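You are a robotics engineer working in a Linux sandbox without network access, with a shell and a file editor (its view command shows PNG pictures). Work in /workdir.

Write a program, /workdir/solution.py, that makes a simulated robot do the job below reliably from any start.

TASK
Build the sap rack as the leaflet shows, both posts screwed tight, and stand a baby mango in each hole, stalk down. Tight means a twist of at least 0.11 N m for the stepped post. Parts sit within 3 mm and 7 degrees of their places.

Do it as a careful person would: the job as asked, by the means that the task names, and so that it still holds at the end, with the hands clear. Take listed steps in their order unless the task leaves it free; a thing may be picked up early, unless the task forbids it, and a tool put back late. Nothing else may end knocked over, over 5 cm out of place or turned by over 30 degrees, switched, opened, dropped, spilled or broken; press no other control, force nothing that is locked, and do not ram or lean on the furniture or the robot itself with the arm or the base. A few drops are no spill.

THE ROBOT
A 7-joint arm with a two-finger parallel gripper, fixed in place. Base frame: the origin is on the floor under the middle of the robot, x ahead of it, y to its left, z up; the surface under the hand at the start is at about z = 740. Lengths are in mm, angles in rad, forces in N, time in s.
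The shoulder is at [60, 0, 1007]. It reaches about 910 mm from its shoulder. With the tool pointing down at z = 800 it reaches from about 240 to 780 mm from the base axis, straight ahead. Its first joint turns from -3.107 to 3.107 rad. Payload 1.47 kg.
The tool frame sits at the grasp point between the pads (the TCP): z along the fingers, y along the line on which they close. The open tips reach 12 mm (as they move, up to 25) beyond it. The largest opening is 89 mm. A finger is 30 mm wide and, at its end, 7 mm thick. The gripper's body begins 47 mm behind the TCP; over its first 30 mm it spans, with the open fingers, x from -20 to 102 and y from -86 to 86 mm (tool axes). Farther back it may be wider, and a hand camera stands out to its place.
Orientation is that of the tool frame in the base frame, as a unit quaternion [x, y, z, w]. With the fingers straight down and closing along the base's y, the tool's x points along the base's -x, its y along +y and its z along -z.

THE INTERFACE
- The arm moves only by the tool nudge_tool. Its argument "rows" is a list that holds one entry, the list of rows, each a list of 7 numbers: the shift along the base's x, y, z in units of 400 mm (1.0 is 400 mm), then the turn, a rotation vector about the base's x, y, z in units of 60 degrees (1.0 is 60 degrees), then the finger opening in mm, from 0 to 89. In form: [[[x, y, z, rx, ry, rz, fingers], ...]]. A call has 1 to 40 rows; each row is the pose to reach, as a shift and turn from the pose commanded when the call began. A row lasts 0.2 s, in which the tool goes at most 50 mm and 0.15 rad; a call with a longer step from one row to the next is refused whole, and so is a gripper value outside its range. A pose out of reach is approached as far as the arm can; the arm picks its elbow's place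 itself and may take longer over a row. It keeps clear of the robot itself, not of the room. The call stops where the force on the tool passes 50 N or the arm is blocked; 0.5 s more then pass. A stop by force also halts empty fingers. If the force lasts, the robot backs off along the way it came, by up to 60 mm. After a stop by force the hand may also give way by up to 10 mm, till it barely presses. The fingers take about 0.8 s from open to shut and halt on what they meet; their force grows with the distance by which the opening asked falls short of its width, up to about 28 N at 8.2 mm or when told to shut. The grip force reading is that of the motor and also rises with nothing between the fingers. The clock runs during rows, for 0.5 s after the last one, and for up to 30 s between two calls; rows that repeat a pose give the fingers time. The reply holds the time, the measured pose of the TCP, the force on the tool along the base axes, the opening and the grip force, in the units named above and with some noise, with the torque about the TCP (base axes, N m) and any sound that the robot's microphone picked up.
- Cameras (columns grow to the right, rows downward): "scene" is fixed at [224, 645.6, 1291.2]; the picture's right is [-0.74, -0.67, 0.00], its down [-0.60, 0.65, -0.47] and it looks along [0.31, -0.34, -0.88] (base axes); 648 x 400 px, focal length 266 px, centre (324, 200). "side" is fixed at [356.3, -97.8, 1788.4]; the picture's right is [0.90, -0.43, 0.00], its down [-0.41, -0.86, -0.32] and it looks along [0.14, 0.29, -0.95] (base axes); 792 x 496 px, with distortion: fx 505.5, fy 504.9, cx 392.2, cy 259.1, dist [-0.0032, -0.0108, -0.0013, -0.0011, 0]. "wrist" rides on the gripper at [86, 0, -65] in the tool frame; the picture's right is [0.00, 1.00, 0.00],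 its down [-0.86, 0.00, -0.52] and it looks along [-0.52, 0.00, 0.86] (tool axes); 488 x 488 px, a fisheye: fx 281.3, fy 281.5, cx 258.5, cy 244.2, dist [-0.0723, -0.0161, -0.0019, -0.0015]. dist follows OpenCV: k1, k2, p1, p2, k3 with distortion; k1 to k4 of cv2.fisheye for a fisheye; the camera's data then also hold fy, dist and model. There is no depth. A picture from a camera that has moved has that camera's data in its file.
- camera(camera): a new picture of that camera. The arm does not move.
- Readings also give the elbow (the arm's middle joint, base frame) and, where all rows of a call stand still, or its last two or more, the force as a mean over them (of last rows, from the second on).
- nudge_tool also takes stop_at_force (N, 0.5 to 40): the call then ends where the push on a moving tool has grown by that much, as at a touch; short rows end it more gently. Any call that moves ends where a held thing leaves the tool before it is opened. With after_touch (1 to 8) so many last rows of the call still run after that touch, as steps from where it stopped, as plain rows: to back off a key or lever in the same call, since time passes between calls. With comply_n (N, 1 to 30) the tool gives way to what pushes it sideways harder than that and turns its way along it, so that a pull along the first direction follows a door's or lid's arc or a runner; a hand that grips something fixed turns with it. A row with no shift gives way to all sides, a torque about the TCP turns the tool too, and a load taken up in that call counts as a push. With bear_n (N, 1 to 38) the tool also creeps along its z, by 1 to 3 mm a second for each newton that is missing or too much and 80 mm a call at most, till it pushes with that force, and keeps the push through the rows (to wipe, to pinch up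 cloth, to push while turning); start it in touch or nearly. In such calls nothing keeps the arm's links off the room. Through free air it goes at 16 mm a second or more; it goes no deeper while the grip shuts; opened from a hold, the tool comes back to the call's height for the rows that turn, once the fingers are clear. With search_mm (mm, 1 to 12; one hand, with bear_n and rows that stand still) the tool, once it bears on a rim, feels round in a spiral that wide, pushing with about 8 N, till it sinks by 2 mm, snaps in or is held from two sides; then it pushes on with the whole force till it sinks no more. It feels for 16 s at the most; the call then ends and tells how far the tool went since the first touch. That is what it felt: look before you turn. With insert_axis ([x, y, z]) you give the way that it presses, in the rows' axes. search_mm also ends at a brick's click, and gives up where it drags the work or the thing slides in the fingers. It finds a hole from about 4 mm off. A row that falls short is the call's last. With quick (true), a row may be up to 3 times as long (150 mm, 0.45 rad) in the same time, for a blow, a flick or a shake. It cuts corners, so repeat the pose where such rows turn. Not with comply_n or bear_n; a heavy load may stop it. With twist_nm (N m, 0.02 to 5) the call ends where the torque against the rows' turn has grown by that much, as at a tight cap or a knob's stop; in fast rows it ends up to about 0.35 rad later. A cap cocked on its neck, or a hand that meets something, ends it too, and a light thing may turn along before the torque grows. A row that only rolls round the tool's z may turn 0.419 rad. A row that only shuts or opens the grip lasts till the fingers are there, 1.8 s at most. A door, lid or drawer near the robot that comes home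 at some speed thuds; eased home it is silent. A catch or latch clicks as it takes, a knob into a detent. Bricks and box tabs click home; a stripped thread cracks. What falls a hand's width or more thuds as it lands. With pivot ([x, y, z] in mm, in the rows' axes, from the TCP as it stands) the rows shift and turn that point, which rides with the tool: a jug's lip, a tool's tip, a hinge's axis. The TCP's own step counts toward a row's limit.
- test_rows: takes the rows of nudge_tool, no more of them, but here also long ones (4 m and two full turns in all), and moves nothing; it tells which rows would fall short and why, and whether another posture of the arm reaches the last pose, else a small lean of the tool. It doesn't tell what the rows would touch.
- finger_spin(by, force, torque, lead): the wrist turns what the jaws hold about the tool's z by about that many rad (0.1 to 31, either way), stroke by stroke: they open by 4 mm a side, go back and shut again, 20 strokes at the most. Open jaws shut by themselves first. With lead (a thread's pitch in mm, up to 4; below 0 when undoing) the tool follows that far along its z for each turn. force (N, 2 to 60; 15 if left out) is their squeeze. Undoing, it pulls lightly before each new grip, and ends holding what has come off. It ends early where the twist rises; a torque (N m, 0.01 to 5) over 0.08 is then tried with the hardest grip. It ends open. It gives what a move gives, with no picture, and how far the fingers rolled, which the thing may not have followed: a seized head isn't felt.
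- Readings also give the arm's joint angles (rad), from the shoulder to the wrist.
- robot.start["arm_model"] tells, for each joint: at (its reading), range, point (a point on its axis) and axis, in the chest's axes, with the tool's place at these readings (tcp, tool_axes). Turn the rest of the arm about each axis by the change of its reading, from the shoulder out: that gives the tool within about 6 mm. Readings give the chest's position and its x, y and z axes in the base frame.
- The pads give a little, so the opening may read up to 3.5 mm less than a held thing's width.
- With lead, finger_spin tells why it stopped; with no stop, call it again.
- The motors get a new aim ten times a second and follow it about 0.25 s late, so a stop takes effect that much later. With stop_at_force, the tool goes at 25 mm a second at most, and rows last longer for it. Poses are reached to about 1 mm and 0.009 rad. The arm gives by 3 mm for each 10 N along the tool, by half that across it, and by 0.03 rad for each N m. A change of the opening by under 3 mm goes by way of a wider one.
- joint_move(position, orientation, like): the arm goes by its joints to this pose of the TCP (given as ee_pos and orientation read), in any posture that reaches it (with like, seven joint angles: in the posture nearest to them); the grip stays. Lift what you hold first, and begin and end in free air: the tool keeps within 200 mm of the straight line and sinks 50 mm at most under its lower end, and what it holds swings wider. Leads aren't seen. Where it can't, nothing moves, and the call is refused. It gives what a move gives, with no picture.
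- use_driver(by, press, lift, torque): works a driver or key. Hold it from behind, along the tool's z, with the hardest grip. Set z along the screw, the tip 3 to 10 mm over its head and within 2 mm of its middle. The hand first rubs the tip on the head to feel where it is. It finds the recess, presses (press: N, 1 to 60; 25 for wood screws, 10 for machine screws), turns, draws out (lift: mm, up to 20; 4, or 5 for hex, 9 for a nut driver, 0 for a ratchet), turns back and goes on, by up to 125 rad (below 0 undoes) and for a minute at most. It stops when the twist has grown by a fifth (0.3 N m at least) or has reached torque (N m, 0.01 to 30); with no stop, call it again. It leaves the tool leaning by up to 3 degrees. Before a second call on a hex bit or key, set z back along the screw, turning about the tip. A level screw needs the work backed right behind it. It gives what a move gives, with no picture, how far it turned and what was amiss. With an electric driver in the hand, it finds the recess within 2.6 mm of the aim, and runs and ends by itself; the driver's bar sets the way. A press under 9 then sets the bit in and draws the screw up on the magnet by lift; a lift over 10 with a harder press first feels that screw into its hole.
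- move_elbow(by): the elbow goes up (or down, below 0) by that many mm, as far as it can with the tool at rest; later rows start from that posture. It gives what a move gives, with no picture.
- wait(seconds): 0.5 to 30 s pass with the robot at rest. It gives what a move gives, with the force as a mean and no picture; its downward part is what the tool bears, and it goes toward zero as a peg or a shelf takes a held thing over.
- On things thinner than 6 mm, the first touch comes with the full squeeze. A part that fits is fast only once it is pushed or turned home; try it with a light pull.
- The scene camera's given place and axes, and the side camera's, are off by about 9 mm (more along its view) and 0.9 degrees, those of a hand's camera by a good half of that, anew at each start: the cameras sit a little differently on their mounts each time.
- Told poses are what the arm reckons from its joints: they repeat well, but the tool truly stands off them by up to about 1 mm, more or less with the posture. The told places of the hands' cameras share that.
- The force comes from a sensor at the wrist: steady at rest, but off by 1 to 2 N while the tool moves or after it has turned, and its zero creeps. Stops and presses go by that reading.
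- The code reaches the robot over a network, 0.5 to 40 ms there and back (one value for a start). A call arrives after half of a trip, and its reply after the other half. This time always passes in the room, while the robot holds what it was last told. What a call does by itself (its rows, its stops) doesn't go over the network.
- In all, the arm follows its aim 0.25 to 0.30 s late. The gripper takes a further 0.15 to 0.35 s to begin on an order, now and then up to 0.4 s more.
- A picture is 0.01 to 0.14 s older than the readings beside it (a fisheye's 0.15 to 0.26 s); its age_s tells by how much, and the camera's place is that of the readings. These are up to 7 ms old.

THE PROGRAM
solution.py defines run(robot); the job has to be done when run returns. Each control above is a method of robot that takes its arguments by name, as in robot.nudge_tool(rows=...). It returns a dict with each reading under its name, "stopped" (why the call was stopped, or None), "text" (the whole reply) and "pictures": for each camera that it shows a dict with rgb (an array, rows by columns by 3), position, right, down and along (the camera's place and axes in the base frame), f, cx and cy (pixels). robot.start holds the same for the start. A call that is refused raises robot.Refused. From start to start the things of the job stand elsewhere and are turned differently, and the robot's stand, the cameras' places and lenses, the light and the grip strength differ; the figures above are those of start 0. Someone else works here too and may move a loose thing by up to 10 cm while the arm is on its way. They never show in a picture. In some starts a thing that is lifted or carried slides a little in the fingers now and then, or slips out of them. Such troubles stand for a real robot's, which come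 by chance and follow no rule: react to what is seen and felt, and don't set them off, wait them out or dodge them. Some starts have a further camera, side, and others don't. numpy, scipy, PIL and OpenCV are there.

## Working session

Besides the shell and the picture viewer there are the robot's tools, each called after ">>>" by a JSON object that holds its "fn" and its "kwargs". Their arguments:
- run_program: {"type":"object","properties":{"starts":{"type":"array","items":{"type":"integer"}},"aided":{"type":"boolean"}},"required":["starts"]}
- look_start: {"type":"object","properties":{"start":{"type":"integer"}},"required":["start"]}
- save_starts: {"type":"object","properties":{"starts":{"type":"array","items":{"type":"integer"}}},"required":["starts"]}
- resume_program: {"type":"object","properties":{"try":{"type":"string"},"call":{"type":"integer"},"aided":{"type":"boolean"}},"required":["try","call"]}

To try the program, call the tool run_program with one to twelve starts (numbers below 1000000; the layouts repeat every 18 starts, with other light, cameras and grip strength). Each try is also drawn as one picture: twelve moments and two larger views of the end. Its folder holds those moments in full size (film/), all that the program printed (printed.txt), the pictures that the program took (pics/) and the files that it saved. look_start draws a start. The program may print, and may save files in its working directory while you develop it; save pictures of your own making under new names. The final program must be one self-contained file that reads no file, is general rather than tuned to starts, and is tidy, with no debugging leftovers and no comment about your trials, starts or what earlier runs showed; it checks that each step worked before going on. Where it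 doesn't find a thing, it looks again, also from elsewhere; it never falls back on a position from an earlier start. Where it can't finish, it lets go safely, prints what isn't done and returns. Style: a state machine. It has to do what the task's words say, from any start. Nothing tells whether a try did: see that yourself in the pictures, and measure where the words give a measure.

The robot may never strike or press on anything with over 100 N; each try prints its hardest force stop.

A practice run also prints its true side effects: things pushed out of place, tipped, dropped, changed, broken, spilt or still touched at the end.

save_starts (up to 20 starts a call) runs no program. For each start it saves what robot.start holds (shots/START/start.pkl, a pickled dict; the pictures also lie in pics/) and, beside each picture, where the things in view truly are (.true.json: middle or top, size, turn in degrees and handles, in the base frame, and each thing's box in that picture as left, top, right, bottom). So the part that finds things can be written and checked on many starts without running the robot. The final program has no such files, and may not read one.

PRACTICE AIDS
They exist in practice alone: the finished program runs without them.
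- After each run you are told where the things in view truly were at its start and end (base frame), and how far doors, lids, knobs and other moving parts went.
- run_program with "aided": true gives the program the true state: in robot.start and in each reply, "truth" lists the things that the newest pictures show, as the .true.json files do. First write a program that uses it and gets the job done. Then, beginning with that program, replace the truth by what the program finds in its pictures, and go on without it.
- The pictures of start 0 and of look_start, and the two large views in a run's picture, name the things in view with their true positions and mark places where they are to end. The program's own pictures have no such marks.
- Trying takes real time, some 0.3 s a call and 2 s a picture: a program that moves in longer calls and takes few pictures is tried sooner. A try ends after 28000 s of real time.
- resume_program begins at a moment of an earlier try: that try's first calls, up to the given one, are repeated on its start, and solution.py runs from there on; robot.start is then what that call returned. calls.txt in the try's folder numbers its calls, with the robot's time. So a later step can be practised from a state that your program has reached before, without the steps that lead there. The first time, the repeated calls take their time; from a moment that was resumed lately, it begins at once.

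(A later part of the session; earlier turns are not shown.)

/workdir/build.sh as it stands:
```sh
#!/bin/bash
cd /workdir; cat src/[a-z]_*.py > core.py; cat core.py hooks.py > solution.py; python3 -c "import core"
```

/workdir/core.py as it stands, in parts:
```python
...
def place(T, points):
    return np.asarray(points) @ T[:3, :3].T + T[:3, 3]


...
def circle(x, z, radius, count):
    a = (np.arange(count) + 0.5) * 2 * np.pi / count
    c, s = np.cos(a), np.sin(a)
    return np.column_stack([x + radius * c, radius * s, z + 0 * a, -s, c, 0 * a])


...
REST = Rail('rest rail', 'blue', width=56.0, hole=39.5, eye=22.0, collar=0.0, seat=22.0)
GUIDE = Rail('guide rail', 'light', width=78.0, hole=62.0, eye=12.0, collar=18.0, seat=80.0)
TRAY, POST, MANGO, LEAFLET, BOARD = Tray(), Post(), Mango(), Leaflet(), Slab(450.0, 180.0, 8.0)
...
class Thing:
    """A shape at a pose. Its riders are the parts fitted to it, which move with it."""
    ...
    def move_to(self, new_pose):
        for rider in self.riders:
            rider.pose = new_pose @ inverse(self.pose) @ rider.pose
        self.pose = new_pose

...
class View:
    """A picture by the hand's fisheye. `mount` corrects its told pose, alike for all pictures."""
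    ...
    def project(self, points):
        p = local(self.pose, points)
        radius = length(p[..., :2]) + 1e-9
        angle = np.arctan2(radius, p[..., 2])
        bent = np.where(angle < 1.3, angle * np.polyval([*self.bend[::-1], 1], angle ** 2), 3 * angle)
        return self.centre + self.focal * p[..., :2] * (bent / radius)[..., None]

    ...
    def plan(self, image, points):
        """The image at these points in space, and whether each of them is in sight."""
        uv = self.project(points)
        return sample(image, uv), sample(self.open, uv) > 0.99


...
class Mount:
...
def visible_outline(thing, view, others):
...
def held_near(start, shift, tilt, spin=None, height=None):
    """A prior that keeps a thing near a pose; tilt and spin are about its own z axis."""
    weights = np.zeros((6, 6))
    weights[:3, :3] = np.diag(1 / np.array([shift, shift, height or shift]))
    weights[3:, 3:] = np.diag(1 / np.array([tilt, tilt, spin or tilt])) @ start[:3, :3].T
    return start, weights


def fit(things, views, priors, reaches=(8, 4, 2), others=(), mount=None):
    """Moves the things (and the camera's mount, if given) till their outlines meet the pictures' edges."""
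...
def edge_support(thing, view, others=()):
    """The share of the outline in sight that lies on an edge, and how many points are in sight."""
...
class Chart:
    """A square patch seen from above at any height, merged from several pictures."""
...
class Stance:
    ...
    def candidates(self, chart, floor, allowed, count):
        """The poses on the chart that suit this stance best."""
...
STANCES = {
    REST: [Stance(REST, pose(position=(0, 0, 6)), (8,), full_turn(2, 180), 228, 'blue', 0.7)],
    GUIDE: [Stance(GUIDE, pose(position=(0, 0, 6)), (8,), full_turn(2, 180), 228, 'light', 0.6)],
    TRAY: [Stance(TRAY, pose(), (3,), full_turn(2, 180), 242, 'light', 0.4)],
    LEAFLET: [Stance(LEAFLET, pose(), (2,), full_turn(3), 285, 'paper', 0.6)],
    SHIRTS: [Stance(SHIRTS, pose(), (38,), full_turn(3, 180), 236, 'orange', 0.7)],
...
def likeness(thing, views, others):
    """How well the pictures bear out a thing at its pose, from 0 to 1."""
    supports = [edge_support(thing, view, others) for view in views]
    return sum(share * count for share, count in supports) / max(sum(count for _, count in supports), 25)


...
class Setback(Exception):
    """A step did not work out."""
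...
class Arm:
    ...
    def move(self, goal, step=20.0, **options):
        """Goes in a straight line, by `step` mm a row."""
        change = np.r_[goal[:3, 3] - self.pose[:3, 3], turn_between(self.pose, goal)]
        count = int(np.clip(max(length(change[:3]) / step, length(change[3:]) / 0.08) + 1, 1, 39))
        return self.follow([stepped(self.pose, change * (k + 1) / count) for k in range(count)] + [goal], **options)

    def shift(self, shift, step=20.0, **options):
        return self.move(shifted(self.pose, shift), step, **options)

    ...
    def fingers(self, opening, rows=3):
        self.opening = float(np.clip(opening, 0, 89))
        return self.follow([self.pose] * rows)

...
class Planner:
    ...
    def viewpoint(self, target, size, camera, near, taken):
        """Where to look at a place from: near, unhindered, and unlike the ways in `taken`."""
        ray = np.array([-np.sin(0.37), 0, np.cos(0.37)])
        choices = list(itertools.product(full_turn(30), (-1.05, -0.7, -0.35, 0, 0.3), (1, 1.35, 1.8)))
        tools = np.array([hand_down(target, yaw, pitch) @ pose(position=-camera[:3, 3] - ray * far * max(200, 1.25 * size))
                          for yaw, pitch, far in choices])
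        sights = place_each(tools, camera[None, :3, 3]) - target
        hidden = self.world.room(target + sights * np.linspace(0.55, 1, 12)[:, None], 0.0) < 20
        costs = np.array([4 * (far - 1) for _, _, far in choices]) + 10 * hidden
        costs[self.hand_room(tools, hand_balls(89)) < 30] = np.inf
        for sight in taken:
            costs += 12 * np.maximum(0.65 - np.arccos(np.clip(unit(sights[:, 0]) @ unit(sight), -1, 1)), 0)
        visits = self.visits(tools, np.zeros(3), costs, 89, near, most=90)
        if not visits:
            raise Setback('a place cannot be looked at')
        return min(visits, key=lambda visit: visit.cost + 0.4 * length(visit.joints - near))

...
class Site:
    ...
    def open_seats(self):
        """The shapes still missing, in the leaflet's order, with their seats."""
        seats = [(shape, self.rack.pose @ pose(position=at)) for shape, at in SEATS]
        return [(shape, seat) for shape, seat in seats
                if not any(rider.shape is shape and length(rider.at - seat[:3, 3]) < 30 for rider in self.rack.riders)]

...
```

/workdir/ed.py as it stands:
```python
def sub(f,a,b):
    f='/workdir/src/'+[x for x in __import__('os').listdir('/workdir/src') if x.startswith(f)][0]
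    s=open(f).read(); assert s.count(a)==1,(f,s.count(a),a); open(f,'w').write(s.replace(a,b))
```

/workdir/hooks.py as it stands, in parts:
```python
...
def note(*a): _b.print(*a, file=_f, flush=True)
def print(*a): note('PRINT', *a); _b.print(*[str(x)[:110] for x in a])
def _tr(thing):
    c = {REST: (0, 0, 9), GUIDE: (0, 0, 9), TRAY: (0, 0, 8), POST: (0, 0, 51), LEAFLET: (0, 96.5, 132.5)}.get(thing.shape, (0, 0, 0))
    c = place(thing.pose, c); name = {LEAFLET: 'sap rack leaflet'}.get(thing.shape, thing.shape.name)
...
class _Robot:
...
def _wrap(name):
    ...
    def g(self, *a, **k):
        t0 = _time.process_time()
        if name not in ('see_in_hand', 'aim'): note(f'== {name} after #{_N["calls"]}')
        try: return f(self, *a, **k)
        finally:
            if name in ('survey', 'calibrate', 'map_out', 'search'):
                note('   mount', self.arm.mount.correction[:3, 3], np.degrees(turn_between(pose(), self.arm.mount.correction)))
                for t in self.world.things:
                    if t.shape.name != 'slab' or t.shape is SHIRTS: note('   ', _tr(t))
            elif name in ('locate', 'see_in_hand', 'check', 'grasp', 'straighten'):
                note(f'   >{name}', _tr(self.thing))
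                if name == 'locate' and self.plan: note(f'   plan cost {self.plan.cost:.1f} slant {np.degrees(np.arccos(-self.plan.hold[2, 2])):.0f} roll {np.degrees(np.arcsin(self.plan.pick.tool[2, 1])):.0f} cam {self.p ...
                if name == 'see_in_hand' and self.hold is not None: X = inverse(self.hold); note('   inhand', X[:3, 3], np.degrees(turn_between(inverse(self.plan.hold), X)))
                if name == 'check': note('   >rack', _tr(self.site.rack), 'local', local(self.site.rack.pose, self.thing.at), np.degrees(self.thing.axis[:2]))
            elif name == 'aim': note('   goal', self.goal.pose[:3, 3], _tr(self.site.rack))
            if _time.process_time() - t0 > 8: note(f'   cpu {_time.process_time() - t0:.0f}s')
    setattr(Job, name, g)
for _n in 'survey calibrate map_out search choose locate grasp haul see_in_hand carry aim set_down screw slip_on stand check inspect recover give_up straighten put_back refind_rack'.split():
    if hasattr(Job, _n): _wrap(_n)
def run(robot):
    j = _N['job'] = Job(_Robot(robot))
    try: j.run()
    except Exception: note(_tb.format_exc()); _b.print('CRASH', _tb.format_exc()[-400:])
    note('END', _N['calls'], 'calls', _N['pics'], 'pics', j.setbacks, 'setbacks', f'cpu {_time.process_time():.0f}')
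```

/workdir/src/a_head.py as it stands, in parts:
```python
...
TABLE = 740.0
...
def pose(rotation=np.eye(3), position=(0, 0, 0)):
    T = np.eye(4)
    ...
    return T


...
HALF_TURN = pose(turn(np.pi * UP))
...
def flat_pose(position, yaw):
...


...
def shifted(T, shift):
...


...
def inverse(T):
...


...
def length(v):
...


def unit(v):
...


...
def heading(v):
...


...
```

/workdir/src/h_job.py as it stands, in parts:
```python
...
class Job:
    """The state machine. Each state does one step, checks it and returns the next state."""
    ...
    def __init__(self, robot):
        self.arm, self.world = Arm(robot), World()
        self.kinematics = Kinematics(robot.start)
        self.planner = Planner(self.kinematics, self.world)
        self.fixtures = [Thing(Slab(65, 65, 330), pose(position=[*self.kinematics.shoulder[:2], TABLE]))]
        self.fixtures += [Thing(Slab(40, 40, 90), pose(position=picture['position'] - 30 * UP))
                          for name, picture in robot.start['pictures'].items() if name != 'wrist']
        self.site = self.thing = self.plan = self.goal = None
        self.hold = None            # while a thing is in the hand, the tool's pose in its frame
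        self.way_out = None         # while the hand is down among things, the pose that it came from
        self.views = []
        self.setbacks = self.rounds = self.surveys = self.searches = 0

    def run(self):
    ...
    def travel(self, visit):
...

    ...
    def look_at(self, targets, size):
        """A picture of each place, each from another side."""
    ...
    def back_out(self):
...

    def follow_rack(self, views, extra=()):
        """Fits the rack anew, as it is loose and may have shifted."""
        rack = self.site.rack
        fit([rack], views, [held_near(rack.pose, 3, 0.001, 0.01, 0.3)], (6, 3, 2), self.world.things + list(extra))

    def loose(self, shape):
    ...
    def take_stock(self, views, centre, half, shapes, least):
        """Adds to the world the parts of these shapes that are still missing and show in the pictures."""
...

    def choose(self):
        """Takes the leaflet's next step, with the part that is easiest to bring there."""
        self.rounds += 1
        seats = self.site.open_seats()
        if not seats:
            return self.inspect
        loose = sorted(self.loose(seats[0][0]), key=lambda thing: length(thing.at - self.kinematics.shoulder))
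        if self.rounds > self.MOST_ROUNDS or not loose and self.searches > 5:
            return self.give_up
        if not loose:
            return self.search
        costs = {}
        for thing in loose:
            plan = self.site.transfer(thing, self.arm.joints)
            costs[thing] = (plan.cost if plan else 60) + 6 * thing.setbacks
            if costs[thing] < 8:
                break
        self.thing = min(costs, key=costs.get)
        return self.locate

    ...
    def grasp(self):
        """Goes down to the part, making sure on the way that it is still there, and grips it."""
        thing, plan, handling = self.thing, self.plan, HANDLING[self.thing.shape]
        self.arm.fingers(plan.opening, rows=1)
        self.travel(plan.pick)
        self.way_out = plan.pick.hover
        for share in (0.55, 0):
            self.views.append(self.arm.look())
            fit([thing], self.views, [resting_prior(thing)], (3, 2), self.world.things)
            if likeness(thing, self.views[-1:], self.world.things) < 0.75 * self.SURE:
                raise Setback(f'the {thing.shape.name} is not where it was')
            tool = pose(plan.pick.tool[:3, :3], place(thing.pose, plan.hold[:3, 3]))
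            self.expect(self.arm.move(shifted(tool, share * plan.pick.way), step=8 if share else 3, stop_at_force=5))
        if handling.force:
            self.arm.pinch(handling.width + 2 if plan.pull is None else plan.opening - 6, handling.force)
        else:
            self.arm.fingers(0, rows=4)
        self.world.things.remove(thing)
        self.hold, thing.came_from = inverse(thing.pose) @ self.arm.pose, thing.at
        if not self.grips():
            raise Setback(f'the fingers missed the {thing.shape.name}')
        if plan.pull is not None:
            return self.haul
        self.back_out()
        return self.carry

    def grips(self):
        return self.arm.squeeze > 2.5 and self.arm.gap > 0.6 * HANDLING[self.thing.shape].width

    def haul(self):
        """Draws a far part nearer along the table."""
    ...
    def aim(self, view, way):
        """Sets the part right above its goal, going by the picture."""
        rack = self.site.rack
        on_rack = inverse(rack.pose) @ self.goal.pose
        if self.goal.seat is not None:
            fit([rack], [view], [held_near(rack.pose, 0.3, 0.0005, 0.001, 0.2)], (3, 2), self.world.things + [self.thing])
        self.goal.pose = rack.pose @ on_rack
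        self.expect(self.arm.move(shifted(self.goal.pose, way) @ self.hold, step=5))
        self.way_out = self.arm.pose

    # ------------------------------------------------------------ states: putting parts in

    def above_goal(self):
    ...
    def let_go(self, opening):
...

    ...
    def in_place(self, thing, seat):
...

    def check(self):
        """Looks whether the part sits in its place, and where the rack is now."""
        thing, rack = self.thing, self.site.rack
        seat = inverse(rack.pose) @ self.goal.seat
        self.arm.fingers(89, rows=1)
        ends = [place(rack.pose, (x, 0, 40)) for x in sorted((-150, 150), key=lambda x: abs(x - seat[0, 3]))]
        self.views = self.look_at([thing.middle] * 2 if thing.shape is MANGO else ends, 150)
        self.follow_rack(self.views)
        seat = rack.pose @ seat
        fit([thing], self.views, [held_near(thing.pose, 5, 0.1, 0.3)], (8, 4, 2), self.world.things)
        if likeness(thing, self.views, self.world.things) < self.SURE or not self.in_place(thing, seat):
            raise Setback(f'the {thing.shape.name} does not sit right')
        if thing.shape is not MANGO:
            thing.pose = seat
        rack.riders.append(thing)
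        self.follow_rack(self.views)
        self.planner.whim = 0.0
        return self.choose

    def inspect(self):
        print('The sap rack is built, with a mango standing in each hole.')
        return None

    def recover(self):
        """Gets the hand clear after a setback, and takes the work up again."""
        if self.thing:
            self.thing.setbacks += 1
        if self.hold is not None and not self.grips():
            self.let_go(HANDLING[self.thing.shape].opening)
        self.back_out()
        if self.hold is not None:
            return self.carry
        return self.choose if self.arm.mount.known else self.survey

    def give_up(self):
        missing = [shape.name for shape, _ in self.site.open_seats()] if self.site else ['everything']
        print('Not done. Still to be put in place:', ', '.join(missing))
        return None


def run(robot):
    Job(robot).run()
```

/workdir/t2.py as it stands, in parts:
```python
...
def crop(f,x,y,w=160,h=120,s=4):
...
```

```bash
cd /workdir && cat dev.py tools.py && cat > rp.py <<'EOF'
"""replay helpers for pNNN.pkl files"""
import pickle, sys
from core import *
np.set_printoptions(precision=1, suppress=True, linewidth=200)
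NAMES={s.name:s for s in (REST,GUIDE,TRAY,POST,MANGO,LEAFLET)}
def load(run,n):
    d=pickle.load(open(f'runs/{run}/p{n:03d}.pkl','rb'))
    c=dict(d['cam']); c['rgb']=cv2.imdecode(c['rgb'],1)
    d['view']=View(c,Mount(d['mount'],True),d['tool'],d['gap']); d['rgb']=c['rgb']
    d['world']=[Thing(NAMES[a],p) for a,p in d['things'] if a in NAMES]
    d['cur']=Thing(NAMES[d['thing'][0]],d['thing'][1]) if d['thing'] else None
    return d
def draw(d,things=None,z=2,others=(),crop=None,edges=False):
    im=cv2.resize(d['rgb'],None,fx=z,fy=z,interpolation=cv2.INTER_CUBIC); v=d['view']
    for t in (d['world'] if things is None else things):
        o=visible_outline(t,v,others)
        if len(o[0]):
            for u in v.project(place(t.pose,o[0])): cv2.circle(im,tuple(int(x) for x in np.round((u+.5)*z-.5)),1,(255,0,0),-1)
    if crop is not None:
        c=((v.project(crop[0])+.5)*z).astype(int); r=crop[1]
        im=cv2.copyMakeBorder(im,r,r,r,r,cv2.BORDER_CONSTANT); c=np.clip(c,0,488*z); im=im[c[1]:c[1]+2*r,c[0]:c[0]+2*r]
    return im
def show(ims,cols=2,name='a'):
    while len(ims)%cols: ims.append(np.zeros_like(ims[0]))
    cv2.imwrite(f'v/{name}.png',np.vstack([np.hstack(ims[i:i+cols]) for i in range(0,len(ims),cols)])[...,::-1])
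EOF
cat > /tmp/a.py <<'EOF'
import sys; sys.path.insert(0,'/workdir')
from rp import *
D=[load('014_start0',n) for n in (17,18,19,20)]
t=D[0]['cur']; print(t.pose)
show([draw(d,[t],z=3,others=D[0]['world'],crop=(t.middle,280)) for d in D])
EOF
python3 /tmp/a.py
```

```text
from core import *
from tools import load, grid
import pickle, glob, time
np.set_printoptions(precision=2, suppress=True, linewidth=160)
def views_of(D, mount, tags):
    return [View(v['cam'], mount, tool_pose(v['read']), v['read']['finger_gap']) for v in D['views'] if v['tag'] in tags]
def true_thing(t):
    c=np.array(t['centre'],float); y=np.radians(t['yaw']); n=t['name']; d=np.array([np.cos(y),np.sin(y),0])
    if n=='rest rail': return Thing(REST, flat_pose(c-[0,0,9],y))
    if n=='guide rail': return Thing(GUIDE, flat_pose(c-[0,0,9],y))
    if n=='drip tray': return Thing(TRAY, flat_pose(c-[0,0,8],y))
    if n=='sap rack board': return Thing(BOARD, flat_pose([c[0],c[1],740],y))
    if n=='sap rack leaflet': T=flat_pose([c[0],c[1],740],y); return Thing(LEAFLET, shifted(T,-96.5*T[:3,1]))
    if n=='stepped post':
        if t['tilt']<20: return Thing(POST, flat_pose(c-[0,0,51],0))
        z=d*np.sin(np.radians(t['tilt']))+UP*np.cos(np.radians(t['tilt'])); return Thing(POST, axes_pose(UP,z,c-51*z))
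    if n=='baby mango':
        z=-(d+0.1*UP); return Thing(MANGO, axes_pose(np.cross(z,UP),z,c))
def draw(view, things, others=(), s=2, crop=None):
    im=cv2.resize((np.clip(view.rgb,0,1)[:,:,::-1]*255*(0.6+0.4*view.open[...,None])).astype(np.uint8),None,fx=s,fy=s,interpolation=cv2.INTER_CUBIC)
    for t in things:
        o=visible_outline(t,view,others)
        if len(o[0])<4: continue
        m=match_edges(t,view,o,3); uv=(view.project(m.points)+.5)*s-.5
        for p,off,st in zip(uv,m.offset,m.strength):
            cv2.circle(im,tuple(int(x) for x in np.round(p*4)),5,(0,255,0) if abs(off)<1.2 and st>.1 else (0,0,255),-1,cv2.LINE_AA,2)
    if crop is not None:
        c=view.project(things[0].at if crop[0] is None else crop[0])*s; w=crop[1]
        im=cv2.getRectSubPix(im,(w,w),(float(c[0]),float(c[1])))
    return im
def mstr(m): return np.r_[m.correction[:3,3], np.degrees(turn_between(pose(),m.correction))]
import pickle,cv2,numpy as np
def L(p,cam='wrist'): return pickle.load(open(p,'rb'))['pictures'][cam]
def bgr(c): return np.ascontiguousarray(c['rgb'][:,:,::-1])
def grid(ims,n,s=1.0,out='v/a.png'):
    h=max(i.shape[0] for i in ims); w=max(i.shape[1] for i in ims)
    ims=[cv2.copyMakeBorder(i if i.ndim==3 else cv2.cvtColor(i,cv2.COLOR_GRAY2BGR),0,h-i.shape[0],0,w-i.shape[1],cv2.BORDER_CONSTANT) for i in ims]
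    while len(ims)%n: ims.append(np.zeros_like(ims[0]))
    g=np.vstack([np.hstack(ims[i:i+n]) for i in range(0,len(ims),n)])
    if s!=1: g=cv2.resize(g,None,fx=s,fy=s,interpolation=cv2.INTER_CUBIC if s>1 else cv2.INTER_AREA)
    cv2.imwrite(out,g)
def proj(c,P):
    P=np.asarray(P,float)-c['position']
    x,y,z=P@c['right'],P@c['down'],P@c['along']
    fy=c.get('fy',c['f'])
    if c.get('model')=='fisheye':
        r=np.hypot(x,y)+1e-9; t=np.arctan2(r,z); k=c['dist']; t2=t*t
        s=t*(1+t2*(k[0]+t2*(k[1]+t2*(k[2]+t2*k[3]))))/r
        return np.stack([c['cx']+c['f']*x*s,c['cy']+fy*y*s],-1)
    return np.stack([c['cx']+c['f']*x/z,c['cy']+fy*y/z],-1)
def ortho(c,o,u,v,w,h,s):
    a,b=np.meshgrid((np.arange(int(w*s))+.5)/s-w/2,(np.arange(int(h*s))+.5)/s-h/2)
    P=np.asarray(o,float)+a[...,None]*np.asarray(u,float)+b[...,None]*np.asarray(v,float)
    m=proj(c,P).astype(np.float32)
    return cv2.remap(bgr(c),m[...,0],m[...,1],cv2.INTER_CUBIC)
def load(d):
    D=pickle.load(open(d+'/data.pkl','rb'))
    for v in D['views']: v['cam']['rgb']=cv2.imdecode(v['cam']['rgb'],1)
    return D
[[  0.9   0.4  -0.  656.7]
 [ -0.4   0.9  -0.  135.9]
 [  0.    0.    1.  754.3]
 [  0.    0.    0.    1. ]]
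```

View /workdir/v/a.png

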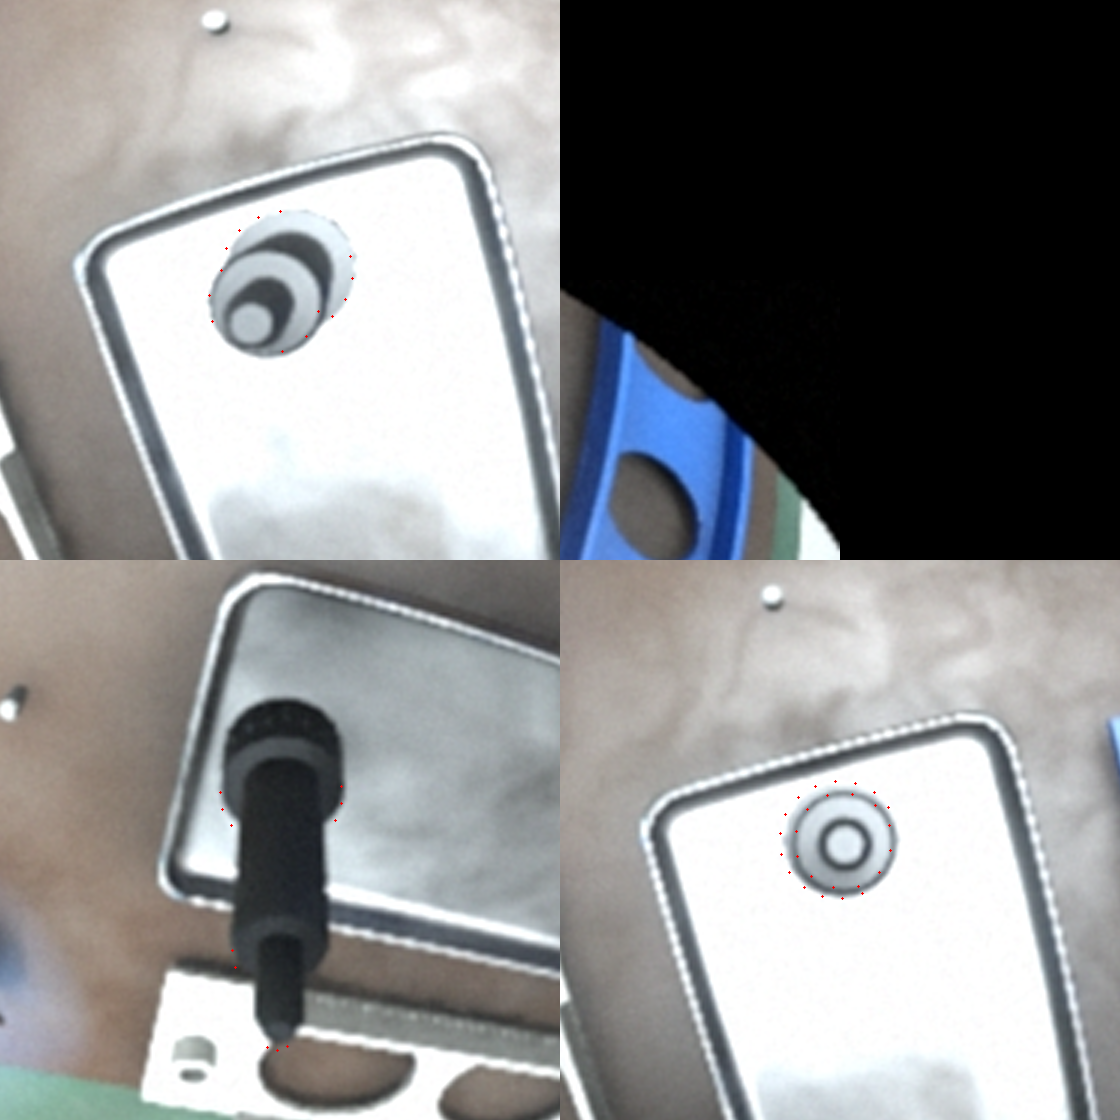

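```bash
cd /workdir && cp -r src src_old2 && cat > /tmp/e.py <<'EOF'
import sys; sys.path.insert(0,'/workdir')
from ed import sub
sub('f', """        costs = np.array([4 * (far - 1) for _, _, far in choices]) + 10 * hidden
""", """        costs = np.array([4 * (far - 1) for _, _, far in choices]) + 10 * hidden + 3 * (unit(sights[:, 0])[:, 2] > 0.94)
""")
sub('h', """        self.views = []
        self.setbacks""", """        self.rack_in_doubt = False
        self.views = []
        self.setbacks""")
sub('h', """    def follow_rack(self, views, extra=()):
        \"\"\"Fits the rack anew, as it is loose and may have shifted.\"\"\"
        rack = self.site.rack
        fit([rack], views, [held_near(rack.pose, 3, 0.001, 0.01, 0.3)], (6, 3, 2), self.world.things + list(extra))
""", """    def look_at_rack(self):
        ends = [place(self.site.rack.pose, (x, 0, 40)) for x in (-150, 150)]
        return self.look_at(sorted(ends, key=lambda end: length(end - self.arm.pose[:3, 3])), 150)

    def follow_rack(self, views, reaches=(6, 3, 2)):
        \"\"\"Fits the rack anew, as it is loose and may have shifted. Tells whether the pictures bear it out.\"\"\"
        rack = self.site.rack
        level = flat_pose(rack.at, heading(rack.pose[:3, 0]))
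        fit([rack], views, [held_near(level, reaches[0] / 2, 0.001, reaches[0] / 600, 0.3)], reaches, self.world.things)
        rack.likeness = likeness(rack, views, self.world.things)
        self.rack_in_doubt = rack.likeness < self.SURE
        return not self.rack_in_doubt
""")
sub('d', """    supports = [edge_support(thing, view, others) for view in views]
""", """    supports = [edge_support(piece, view, others) for piece in [thing] + thing.riders for view in views]
""")
sub('h', """        self.rounds += 1
        seats""", """        if self.rack_in_doubt:
            return self.find_rack
        self.rounds += 1
        seats""")
sub('h', """    def choose(self):""", """    def find_rack(self):
        \"\"\"Looks for the rack round the place where it was last.\"\"\"
        rack, was = self.site.rack, self.site.rack.pose
        views = self.look_at_rack()
        if self.follow_rack(views):
            return self.choose
        views += self.look_at([rack.at] * 2, 260)
        chart = Chart(views, was[:3, 3], 420, 3)
        for _, tray in STANCES[TRAY][0].candidates(chart, was[2, 3], length(chart.xy - was[:2, 3]) < 150, 4):
            rack.move_to(tray.pose if tray.pose[:3, 0] @ was[:3, 0] > 0 else tray.pose @ HALF_TURN)
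            if self.follow_rack(views, (14, 8, 4, 2)):
                return self.choose
        rack.move_to(was)
        raise Setback('the rack is not where it was')

    def choose(self):""")
sub('h', """        if plan.pull is not None:
            return self.haul
        self.back_out()
        return self.carry
""", """        if plan.pull is not None:
            return self.haul
        self.arm.opening_before = plan.opening
        if self.arm.shift(unit(plan.pick.way) * 14, step=3.5, stop_at_force=4.5) and self.grips():
            self.let_go(plan.opening)
            raise Setback(f'the {thing.shape.name} is caught')
        self.back_out()
        return self.carry
""".replace("        self.arm.opening_before = plan.opening\n",""))
sub('h', """        if self.goal.seat is not None:
            fit([rack], [view], [held_near(rack.pose, 0.3, 0.0005, 0.001, 0.2)], (3, 2), self.world.things + [self.thing])
""", """        if self.goal.seat is not None:
            others = self.world.things + [self.thing]
            fit([rack], [view], [held_near(rack.pose, 0.3, 0.0005, 0.001, 0.2)], (3, 2), others)
            rack.likeness = likeness(rack, [view], others)
            self.rack_in_doubt = rack.likeness < 0.6 * self.SURE
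            if self.rack_in_doubt:
                raise Setback('the rack is not seen under the hand')
""")
s=open('/workdir/src/h_job.py').read()
a=s.index("    def check(self):"); b=s.index("def run(robot):")
s=s[:a]+'''    def check(self):
        """Looks whether the part sits in its place, and where the rack is now."""
        thing, rack, others = self.thing, self.site.rack, self.world.things
        seat = inverse(rack.pose) @ self.goal.seat
        self.arm.fingers(89, rows=1)
        self.views = self.look_at([thing.middle] * 2, 150) if thing.shape is MANGO else self.look_at_rack()
        if thing.shape is not POST:
            self.follow_rack(self.views)
            fit([thing], self.views, [held_near(thing.pose, 5, 0.1, 0.3)], (8, 4, 2), others)
            thing.likeness = likeness(thing, self.views, others)
            if thing.likeness < self.SURE or not self.in_place(thing, rack.pose @ seat):
                raise Setback(f'the {thing.shape.name} does not sit right')
        if thing.shape is not MANGO:
            thing.pose = rack.pose @ seat
        rack.riders.append(thing)
        self.follow_rack(self.views)
        self.planner.whim = 0.0
        return self.choose

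    def inspect(self):
        print('The sap rack is built, with a mango standing in each hole.')
        return None

    def recover(self):
        """Gets the hand clear after a setback, and takes the work up again."""
        if self.thing:
            self.thing.setbacks += 1
        if self.hold is not None and not self.grips():
            return self.find_dropped
        self.back_out()
        if self.hold is not None:
            return self.put_back if self.rack_in_doubt or self.thing.setbacks % 3 == 0 else self.carry
        return self.choose if self.arm.mount.known else self.survey

    def put_back(self):
        """Returns the part in the hand to where it was taken from."""
        pick = self.plan.pick
        self.travel(pick)
        self.way_out = pick.hover
        self.arm.move(self.taken_at, step=4, stop_at_force=3)
        self.let_go(self.plan.opening)
        return self.choose

    def find_dropped(self):
        """Looks for a part that has left the fingers, round the place below them."""
        shape, spot = self.thing.shape, [*self.arm.pose[:2, 3], TABLE + 30]
        self.hold = None
        self.arm.fingers(self.arm.gap)
        self.back_out()
        self.arm.fingers(89, rows=1)
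        self.views = self.look_at([np.array(spot)] * 3, 240)
        self.follow_rack(self.views)
        self.take_stock(self.views, spot, shape.size + 260, (shape,), self.SURE)
        return self.choose

    def give_up(self):
        """Puts down what is held, gets the hand clear and tells what is left to do."""
        missing = [shape.name for shape, _ in self.site.open_seats()] if self.site else ['everything']
        print('Not done. Still to be put in place:', ', '.join(missing))
        if self.hold is not None and self.grips():
            self.back_out()
            self.put_back()
        return None


'''+s[b:]
s=s.replace("self.site = self.thing = self.plan = self.goal = None","self.site = self.thing = self.plan = self.goal = self.taken_at = None")
s=s.replace("        if not self.grips():\n            raise Setback(f'the fingers missed","        self.taken_at = self.arm.pose\n        if not self.grips():\n            raise Setback(f'the fingers missed")
open('/workdir/src/h_job.py','w').write(s)
EOF
python3 /tmp/e.py && sed -i "s/straighten put_back refind_rack/straighten put_back find_rack find_dropped/" hooks.py && python3 - <<'EOF'
s=open('/workdir/hooks.py').read()
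s=s.replace("def print(*a): note('PRINT', *a); _b.print(*[str(x)[:110] for x in a])","def print(*a):\n    note('PRINT', *a); _N['pr'] = _N.get('pr', 0) + 1\n    if _N['pr'] < 7 or not str(a[0]).startswith('Setback'): _b.print(*[str(x)[:90] for x in a])")
s=s.replace("    j = _N['job'] = Job(_Robot(robot))\n","    Job.MOST_SETBACKS = 8\n    j = _N['job'] = Job(_Robot(robot))\n")
s=s.replace("if name in ('survey', 'calibrate', 'map_out', 'search'):","if name in ('calibrate', 'map_out', 'search', 'find_dropped'):")
open('/workdir/hooks.py','w').write(s)
EOF
./build.sh
```

```text
(no output)
```

>>> {"fn": "run_program", "kwargs": {"starts": [0], "aided": true}}

```text
start 0: the program ran to its end; ended at 519 s after 257 calls; force stops 0; side effects: none; picture: runs/015_start0/film.png
truly, at the start (base frame, mm): rest rail middle [428.0, 202.0, 765.0], turned -45.0 degrees; guide rail middle [601.0, 375.0, 765.0], turned -45.0 degrees; baby mango middle [353.0, 604.0, 771.0], turned -37.0 degrees; baby mango middle [233.0, 555.0, 771.0], turned 50.0 degrees; baby mango middle [201.0, 432.0, 771.0], turned 127.0 degrees; baby mango middle [824.0, 121.0, 771.0], turned 140.0 degrees; baby mango middle [686.0, -25.0, 771.0], turned -57.0 degrees; stepped post middle [460.0, 656.0, 791.0], turned 76.0 degrees; stepped post middle [734.0, 109.0, 799.0], turned -45.0 degrees; drip tray middle [509.0, 283.0, 756.0], turned -45.0 degrees; sap rack board middle [509.0, 283.0, 749.0], turned -45.0 degrees
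truly, at the end (base frame, mm): rest rail middle [445.0, 216.0, 761.0], turned -45.0 degrees; guide rail middle [601.0, 375.0, 765.0], turned -45.0 degrees; baby mango middle [353.0, 604.0, 771.0], turned -37.0 degrees; baby mango middle [233.0, 555.0, 771.0], turned 50.0 degrees; baby mango middle [201.0, 432.0, 771.0], turned 127.0 degrees; baby mango middle [824.0, 121.0, 771.0], turned 140.0 degrees; baby mango middle [686.0, -25.0, 771.0], turned -57.0 degrees; stepped post middle [359.0, 425.0, 803.0], turned 54.0 degrees; stepped post middle [657.0, 135.0, 803.0], turned -31.0 degrees; drip tray middle [508.0, 280.0, 756.0], turned -44.0 degrees; sap rack board middle [509.0, 283.0, 749.0], turned -45.0 degrees; sap rack leaflet middle [744.0, 534.0, 873.0], turned -36.0 degrees
Setback: a move ended early (the held thing left the tool; the commanded pose is now the m
Setback: the rack is not seen under the hand.
Setback: the rest rail cannot be reached.
Setback: the rest rail cannot be reached.
Setback: the rest rail cannot be reached.
Setback: the rest rail cannot be reached.
Not done. Still to be put in place: rest rail, guide rail, baby mango, baby mango, baby mango, baby mango, baby mango
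```

```bash
cd /workdir; cat > lg.sh <<'EOF'
#!/bin/bash
# lg.sh run from to : condensed log
f=$(ls -d /workdir/runs/$1*|head -1)/log.txt
sed -n "${2:-1},${3:-9999}p" $f | grep -v ' pic [0-9]*$x' | sed -e "s/the force on the tool changed by as much as was asked; the commanded pose now lies on the row's line, as far along as the tool got/FSTOP/; s/; the commanded pose is now the measured one//; s/{'stop_at_force': \([0-9.]*\)}/sf\1/; s/{'by': 25, 'force': 20, 'torque': 0.2, 'lead': 1.0}//; s/  */ /g" | cut -c1-${W:-200}
EOF
grep -n '^==\|PRINT' runs/015_start0/log.txt | head -60 | tr '\n' ';' | sed 's/ after //g; s/== //g'; echo; ./lg.sh 015 130 260
```

```text
1:survey#0;13:calibrate#16;29:map_out#32;44:choose#32;45:locate#32;53:grasp#39;64:carry#50;74:screw#56;83:check#64;91:choose#71;92:locate#71;103:grasp#81;114:carry#92;126:set_down#100;131:locate#104;139:grasp#111;150:carry#122;160:screw#128;169:check#136;177:choose#143;178:locate#143;186:grasp#150;197:carry#161;202:PRINT Setback: a move ended early (the held thing left the tool; the commanded pose is now the measured one).;203:recover#164;204:find_dropped#164;226:choose#175;227:locate#175;235:grasp#182;246:carry#193;255:PRINT Setback: the rack is not seen under the hand.;256:recover#198;257:put_back#198;262:choose#202;263:find_rack#202;268:choose#208;269:locate#208;277:choose#215;278:locate#215;285:PRINT Setback: the rest rail cannot be reached.;286:recover#222;287:choose#222;288:locate#222;295:PRINT Setback: the rest rail cannot be reached.;296:recover#229;297:choose#229;298:locate#229;305:PRINT Setback: the rest rail cannot be reached.;306:recover#236;307:choose#236;308:locate#236;315:PRINT Setback: the rest rail cannot be reached.;316:recover#243;317:choose#243;318:locate#243;325:PRINT Setback: the rest rail cannot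 be reached.;326:recover#250;327:choose#250;328:locate#250;335:PRINT Setback: the rest rail cannot be reached.;
 #104 nudge_ t230 [562.7 223. 877.5] F[-0.3 0.1 -0.1] g45.6/0.1 
== locate after #104
 #105 nudge_ t232 [562.7 223. 877.4] F[-0.3 0. -0.1] g88.3/0.1 
 #106 joint_ t233 [553.5 230.6 913.9] F[ 0. 0.1 -0.2] g88.3/0.0 dq0.04 J[ 0.5 0.2 0. 2. -0.4 0.8 -1.9] 
 #108 pic 25
 #109 joint_ t237 [566.6 206.8 915.1] F[-0.6 0.5 -0.6] g88.3/0.1 dq0.05 J[ 0.4 0.3 -0.1 1.8 0. 1. -0.7] 
 #111 pic 26
 >locate d post [574.6 217.9 802.2] y-37.6 e89.9 lk0.97 | err [ 0.6 -0.1 -0.8] true y19 t0
 plan cost 0.1 slant 0 roll -0 cam True pull None
== grasp after #111
 #112 nudge_ t240 [566.4 206.9 915.1] F[-0.5 0.5 -0.6] g45.6/0.1 
 #113 joint_ t241 [574.8 217.6 890.8] F[-0.9 0.2 -0.7] g45.6/0.1 dq0.01 J[ 0.4 0.4 -0. 1.8 0. 1. -0.7] 
 #115 pic 27
 #116 nudge_ t244 [574.9 217.6 859.3] F[0.1 0.2 0.2] g45.6/0.1 sf5 
 #118 pic 28
 #119 nudge_ t249 [574.2 218.2 821.7] F[-0.2 0. 0.1] g45.6/0.0 sf5 
 #120 nudge_ t251 [574.3 218.2 821.7] F[-0.1 -0.1 0.1] g20.9/27.9 
 #121 nudge_ t252 [573.8 218.1 835.6] F[ 0.2 0.1 -0.4] g20.9/27.9 sf4.5 
 #122 nudge_ t254 [574.5 217.8 891.5] F[ 0.1 -0.2 -0.5] g20.9/27.3 
 >grasp d post [574.4 218. 802.5] y-71.9 e89.8 lk0.97 | err [ 0.4 -0. -70.5] true y19 t0
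== carry after #122
 #124 pic 29
 >see_in_hand d post [574.4 216.9 872.4] y-125.0 e89.2 lk1.00 | err [-0.6 -1.1 -0.6] true y19 t0
 inhand [-0.8 0.4 70.3] [-0.2 0.4 0.2]
 #125 joint_ t257 [364.3 430.3 868.2] F[ 0.2 -0.4 -0.3] g20.9/27.5 dq0.04 J[ 0.9 0.3 0.1 1.9 -0. 0.9 -0.6] 
 #127 pic 30
 >see_in_hand d post [363.9 429.3 848.8] y-162.4 e89.8 lk1.00 | err [-0.1 -0.7 -0.2] true y49 t1
 inhand [-0.7 0.3 70.2] [-0.5 0.5 0.2]
 #128 nudge_ t260 [360.2 431.3 867.1] F[ 0.2 0. -0.3] g20.9/28.0 
 goal [362.5 429.5 752.2] p tray [509.5 282.4 756.2] y-45.0 e0.0 lk0.87 | err [ 0.5 -0.6 0.2] true y-45 t0
== screw after #128
 #129 nudge_ t262 [359.9 431.2 837.6] F[ 0. 0. -0.5] g20.9/27.5 sf4 
 #130 nudge_ t264 [360.7 431.7 832.4] F[ 0. -0.3 0. ] g20.9/28.2 sf2.5 stopped in row 6: FSTOP 
 #131 nudge_ t282 [359.5 425.8 824.4] F[ 0.1 -1. 5.2] g20.9/28.0 {'bear_n': 6, 'search_mm': 5} {'the tool went since the first touch': [-2.4, -4.8, -0.2]}
 #132 nudge_ t284 [359.4 425.8 824.4] F[ 0.1 -0.1 0.1] g31.6/0.1 
 #133 nudge_ t284 [363.9 420.1 820.8] F[ 0.3 -0.5 -0.3] g31.6/0.2 
 #134 finger t356 [358.9 425.4 818.8] F[ 0.3 0.3 -0.3] g31.6/0.0 the twist at the wrist rose to the torque asked for {'fingers rolled': 18.832, 'strokes': 8}
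 #135 nudge_ t358 [358.9 425.4 818.8] F[ 0.4 0.3 -0.2] g39.6/0.0 
 #136 nudge_ t360 [359. 424.7 884.3] F[ 0.5 0.3 -0.3] g39.6/0.1 
== check after #136
 #137 nudge_ t361 [359. 424.8 884.3] F[ 0.4 0.3 -0.2] g88.3/0.1 
 #138 joint_ t363 [391.1 395.3 911.7] F[ 0.3 0.2 -0.1] g88.3/0.1 dq0.01 J[ 0.9 0.2 -0. 1.9 0. 1. 1.4] 
 #140 pic 31
 #141 joint_ t365 [608.9 187.7 911.1] F[ 0.5 0.1 -0.4] g88.3/0.0 dq0.01 J[ 0.4 0.4 -0. 1.6 0. 1.1 1.4] 
 #143 pic 32
 >check d post [359. 424.5 802.9] y-139.7 e90.0 lk1.00 | err [-0. -0.5 -0.1] true y54 t0
 >rack p tray [508.3 279. 755.9] y-44.3 e-0.0 lk0.82 | err [ 0.3 -1. -0.1] true y-44 t0 local [-208.5 -0. 3.9] [-0. -0.]
== choose after #143
== locate after #143
 #144 nudge_ t367 [607.9 188.4 910.9] F[ 0.3 0.3 -0.2] g88.3/0.1 
 #145 joint_ t369 [464.8 137.1 941.9] F[ 0.4 0.3 -0.3] g88.3/0.1 dq0.04 J[ 0.2 -0. -0. 2.2 0.3 1.1 1.1] 
 #147 pic 33
 #148 joint_ t372 [441.1 208.9 955. ] F[ 0.3 0.1 -0.2] g88.3/0.0 dq0.09 J[ 0.4 -0.1 0.1 2.2 0. 1. -0. ] 
 #150 pic 34
 >locate t rail [427.8 201.2 764.6] y134.9 e-0.1 lk0.99 | err [-0.2 -0.8 -0.4] true y-45 t0
 plan cost 0.8 slant 0 roll -0 cam True pull None
== grasp after #150
 #151 nudge_ t375 [441.2 208.9 955.1] F[ 0.4 0.2 -0.4] g75.6/0.1 
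 #152 joint_ t377 [427.3 200.3 897.8] F[ 0.4 0.5 -0.3] g75.6/0.1 dq0.19 J[ 0.3 -0.1 0.2 2.3 0. 0.9 1.3] 
 #154 pic 35
 #155 nudge_ t381 [427.4 201.3 841.4] F[ 0.1 0.2 -0.1] g75.6/0.1 sf5 
 #157 pic 36
 #158 nudge_ t388 [427.5 201.1 772.3] F[-0.1 -0.3 0.2] g75.6/0.1 sf5 
 #159 nudge_ t390 [427.5 201.1 772.4] F[-0.2 -0.1 0.5] g56.0/27.6 
 #160 nudge_ t391 [427.7 201.4 786.4] F[-0.1 0.1 -1. ] g56.0/27.3 sf4.5 
 #161 nudge_ t394 [427.7 200.6 898.1] F[ 0. -0.2 -1.3] g56.0/27.4 
 >grasp t rail [427.8 201.2 764.5] y134.9 e-0.0 lk0.99 | err [ -0.2 0.2 -125.5] true y-45 t0
== carry after #161
 #163 pic 37
 >see_in_hand t rail [427.2 200.3 889. ] y134.9 e0.2 lk1.00 | err [-0.8 -0.7 -1. ] true y-45 t0
 inhand [-0.1 0.5 17.8] [ 0. -0.2 0. ]
 #164 joint_ t397 [508.6 279.6 901.8] F[-0.1 -0.1 -0.1] g0.0/22.3 dq0.03 J[ 0.5 0.3 0.1 1.9 -0. 1. 1.3] the held thing left the tool 
PRINT Setback: a move ended early (the held thing left the tool).
== recover after #164
== find_dropped after #164
 #165 nudge_ t398 [508.6 279.5 901.8] F[-0.1 -0.1 -0.1] g0.0/22.3 
 #166 nudge_ t400 [508.6 279.5 901.8] F[-0.1 -0.1 -0. ] g88.8/0.0 
 #167 joint_ t402 [531.2 279.8 986.6] F[-0.1 0.1 0.2] g88.8/0.0 dq0.01 J[ 0.5 0.3 0. 1.7 -0. 1.2 0.5] 
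 #169 pic 38
 #170 joint_ t405 [508.2 364.5 969.6] F[-0.1 -0.3 0.1] g88.8/0.0 dq0.01 J[ 0.7 0.6 0. 1.2 -0.2 1.6 -0.8] 
 #172 pic 39
 #173 joint_ t409 [486.6 279.3 986.6] F[ 0.5 -0.6 0.1] g88.8/0.1 dq0.08 J[ 0.4 0.1 0.2 1.8 -0. 1.2 -2.5] 
 #175 pic 40
 mount [ 0.3 -1.9 -1.3] [-0.9 0.2 0.1]
 p tray [508.1 279.1 755.9] y-44.3 e-0.0 lk0.73 | err [ 0.1 -0.9 -0.1] true y-44 t0
 e rail [601.2 374.1 764.8] y135.0 e-0.2 lk0.00 | err [ 0.2 -0.9 -0.2] true y-45 t0
 eaflet [744.7 534.4 874.5] y-36.2 e0.0 lk0.95 | err [0.7 0.4 1.5] true y-36 t0
 slab [229.2 884.4 718.6] y135.7 e0.0 lk0.68
 mango [353.3 603.9 770. ] y-37.6 e8.4 lk0.97 | err [ 0.3 -0.1 -1. ] true y-37 t6
 mango [200.6 431.6 769.9] y127.2 e3.2 lk0.95 | err [-0.4 -0.4 -1.1] true y127 t6
 mango [233.6 553.7 769.8] y49.5 e7.3 lk0.94 | err [ 0.6 -1.3 -1.2] true y50 t6
 mango [826.5 118.7 773. ] y142.3 e11.1 lk0.87 | err [ 2.5 -2.3 2. ] true y140 t6
 mango [688.3 -26.3 769.4] y-56.1 e3.2 lk0.86 | err [ 2.3 -1.3 -1.6] true y-57 t6
 d post [657.3 133.4 802.8] y-106.3 e90.0 lk1.00 | err [ 0.3 -1.6 -0.2] true y-31 t0
 d post [358.9 424.9 802.9] y-152.9 e90.0 lk1.00 | err [-0.1 -0.1 -0.1] true y54 t0
 t rail [455.6 226.4 777. ] y135.6 e-0.1 lk0.74 | err [ 0.6 0.4 14. ] true y-44 t176
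== choose after #175
== locate after #175
 #176 nudge_ t414 [486.7 279.3 986.5] F[ 0.5 -0.7 -0.2] g88.8/0.0 
 #177 joint_ t415 [439.6 226.1 966.7] F[ 0.6 -0.8 -0.1] g88.8/0.0 dq0.03 J[ 0.6 -0.1 -0.1 2.1 -0. 1.1 -2.6] 
 #179 pic 41
 #180 joint_ t420 [469. 233.2 966.9] F[-0.1 0. -0.2] g88.8/0.1 dq0.01 J[ 0.5 0. 0. 2. 0. 1.1 -0. ] 
 #182 pic 42
 >locate t rail [455.7 226.3 776.8] y135.7 e-0.1 lk0.74 | err [ 0.7 0.3 13.8] true y-44 t176
 plan cost 3.2 slant 0 roll 4 cam True pull None
== grasp after #182
 #183 nudge_ t422 [468.9 233.3 966.9] F[-0.2 0. -0. ] g76.0/0.2 
 #184 joint_ t424 [461.5 232.7 917.7] F[-0.5 0. -0.4] g76.0/0.0 dq0.02 J[ 0.5 0.1 0. 2.1 -0. 1. 1.3] 
 #186 pic 43
 #187 nudge_ t429 [459.2 230. 861.4] F[0. 0. 0.3] g76.0/0.1 sf5 
 #189 pic 44
 #190 nudge_ t435 [456.7 227.3 792.1] F[ 0.2 0. -0.2] g76.0/0.0 sf5 
 #191 nudge_ t437 [456.5 226.9 792.6] F[-0. -0.1 0.2] g55.2/27.3 
 #192 nudge_ t439 [457.4 227.8 806.7] F[ 0.1 0. -1.2] g55.2/27.3 sf4.5 
 #193 nudge_ t441 [461.4 232.6 917.6] F[-0.2 0. -1.1] g55.2/27.3 
 >grasp t rail [455.5 226.5 776.8] y135.7 e-0.2 lk0.74 | err [ -4.5 -5.5 -111.2] true y-44 t176
== carry after #193
 #195 pic 45
 >see_in_hand t rail [460.3 232.4 901.1] y135.7 e-0.1 lk0.68 | err [ 0.3 0.4 13.1] true y-44 t176
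 inhand [-0.7 -0.2 25.1] [-0.4 0. 0. ]
 #196 joint_ t447 [507.5 279.8 908.6] F[ 0.2 -0.5 -1. ] g55.6/27.2 dq0.03 J[ 0.5 0.2 0.1 1.9 -0. 1. -1.8] 
 #198 pic 46
 >see_in_hand t rail [507.8 278.9 893.1] y-44.5 e-0.0 lk0.67 | err [ 0.8 -0.1 14.1] true y136 t180
 inhand [-1. -0.2 24.6] [-0.5 0.1 -0. ]
 goal [508.1 279.1 773.9] p tray [508.2 279.2 755.9] y-44.3 e-0.0 lk0.20 | err [ 0.2 -0.8 -0.1] true y-44 t0
PRINT Setback: the rack is not seen under the hand.
== recover after #198
== put_back after #198
 #199 joint_ t453 [462. 232.1 917.5] F[-0.2 -0.1 -0.9] g55.6/27.4 dq0.09 J[ 0.6 0.1 -0.1 2.1 -0. 1. 1.3] 
 #200 nudge_ t456 [460.1 229.7 871.8] F[-0.3 -0.1 0.1] g0.0/12.0 sf3 stopped in row 14: the held thing left the tool 
 #201 nudge_ t459 [460.3 230. 872.2] F[-0.1 0.1 -0.1] g75.2/0.0 
```

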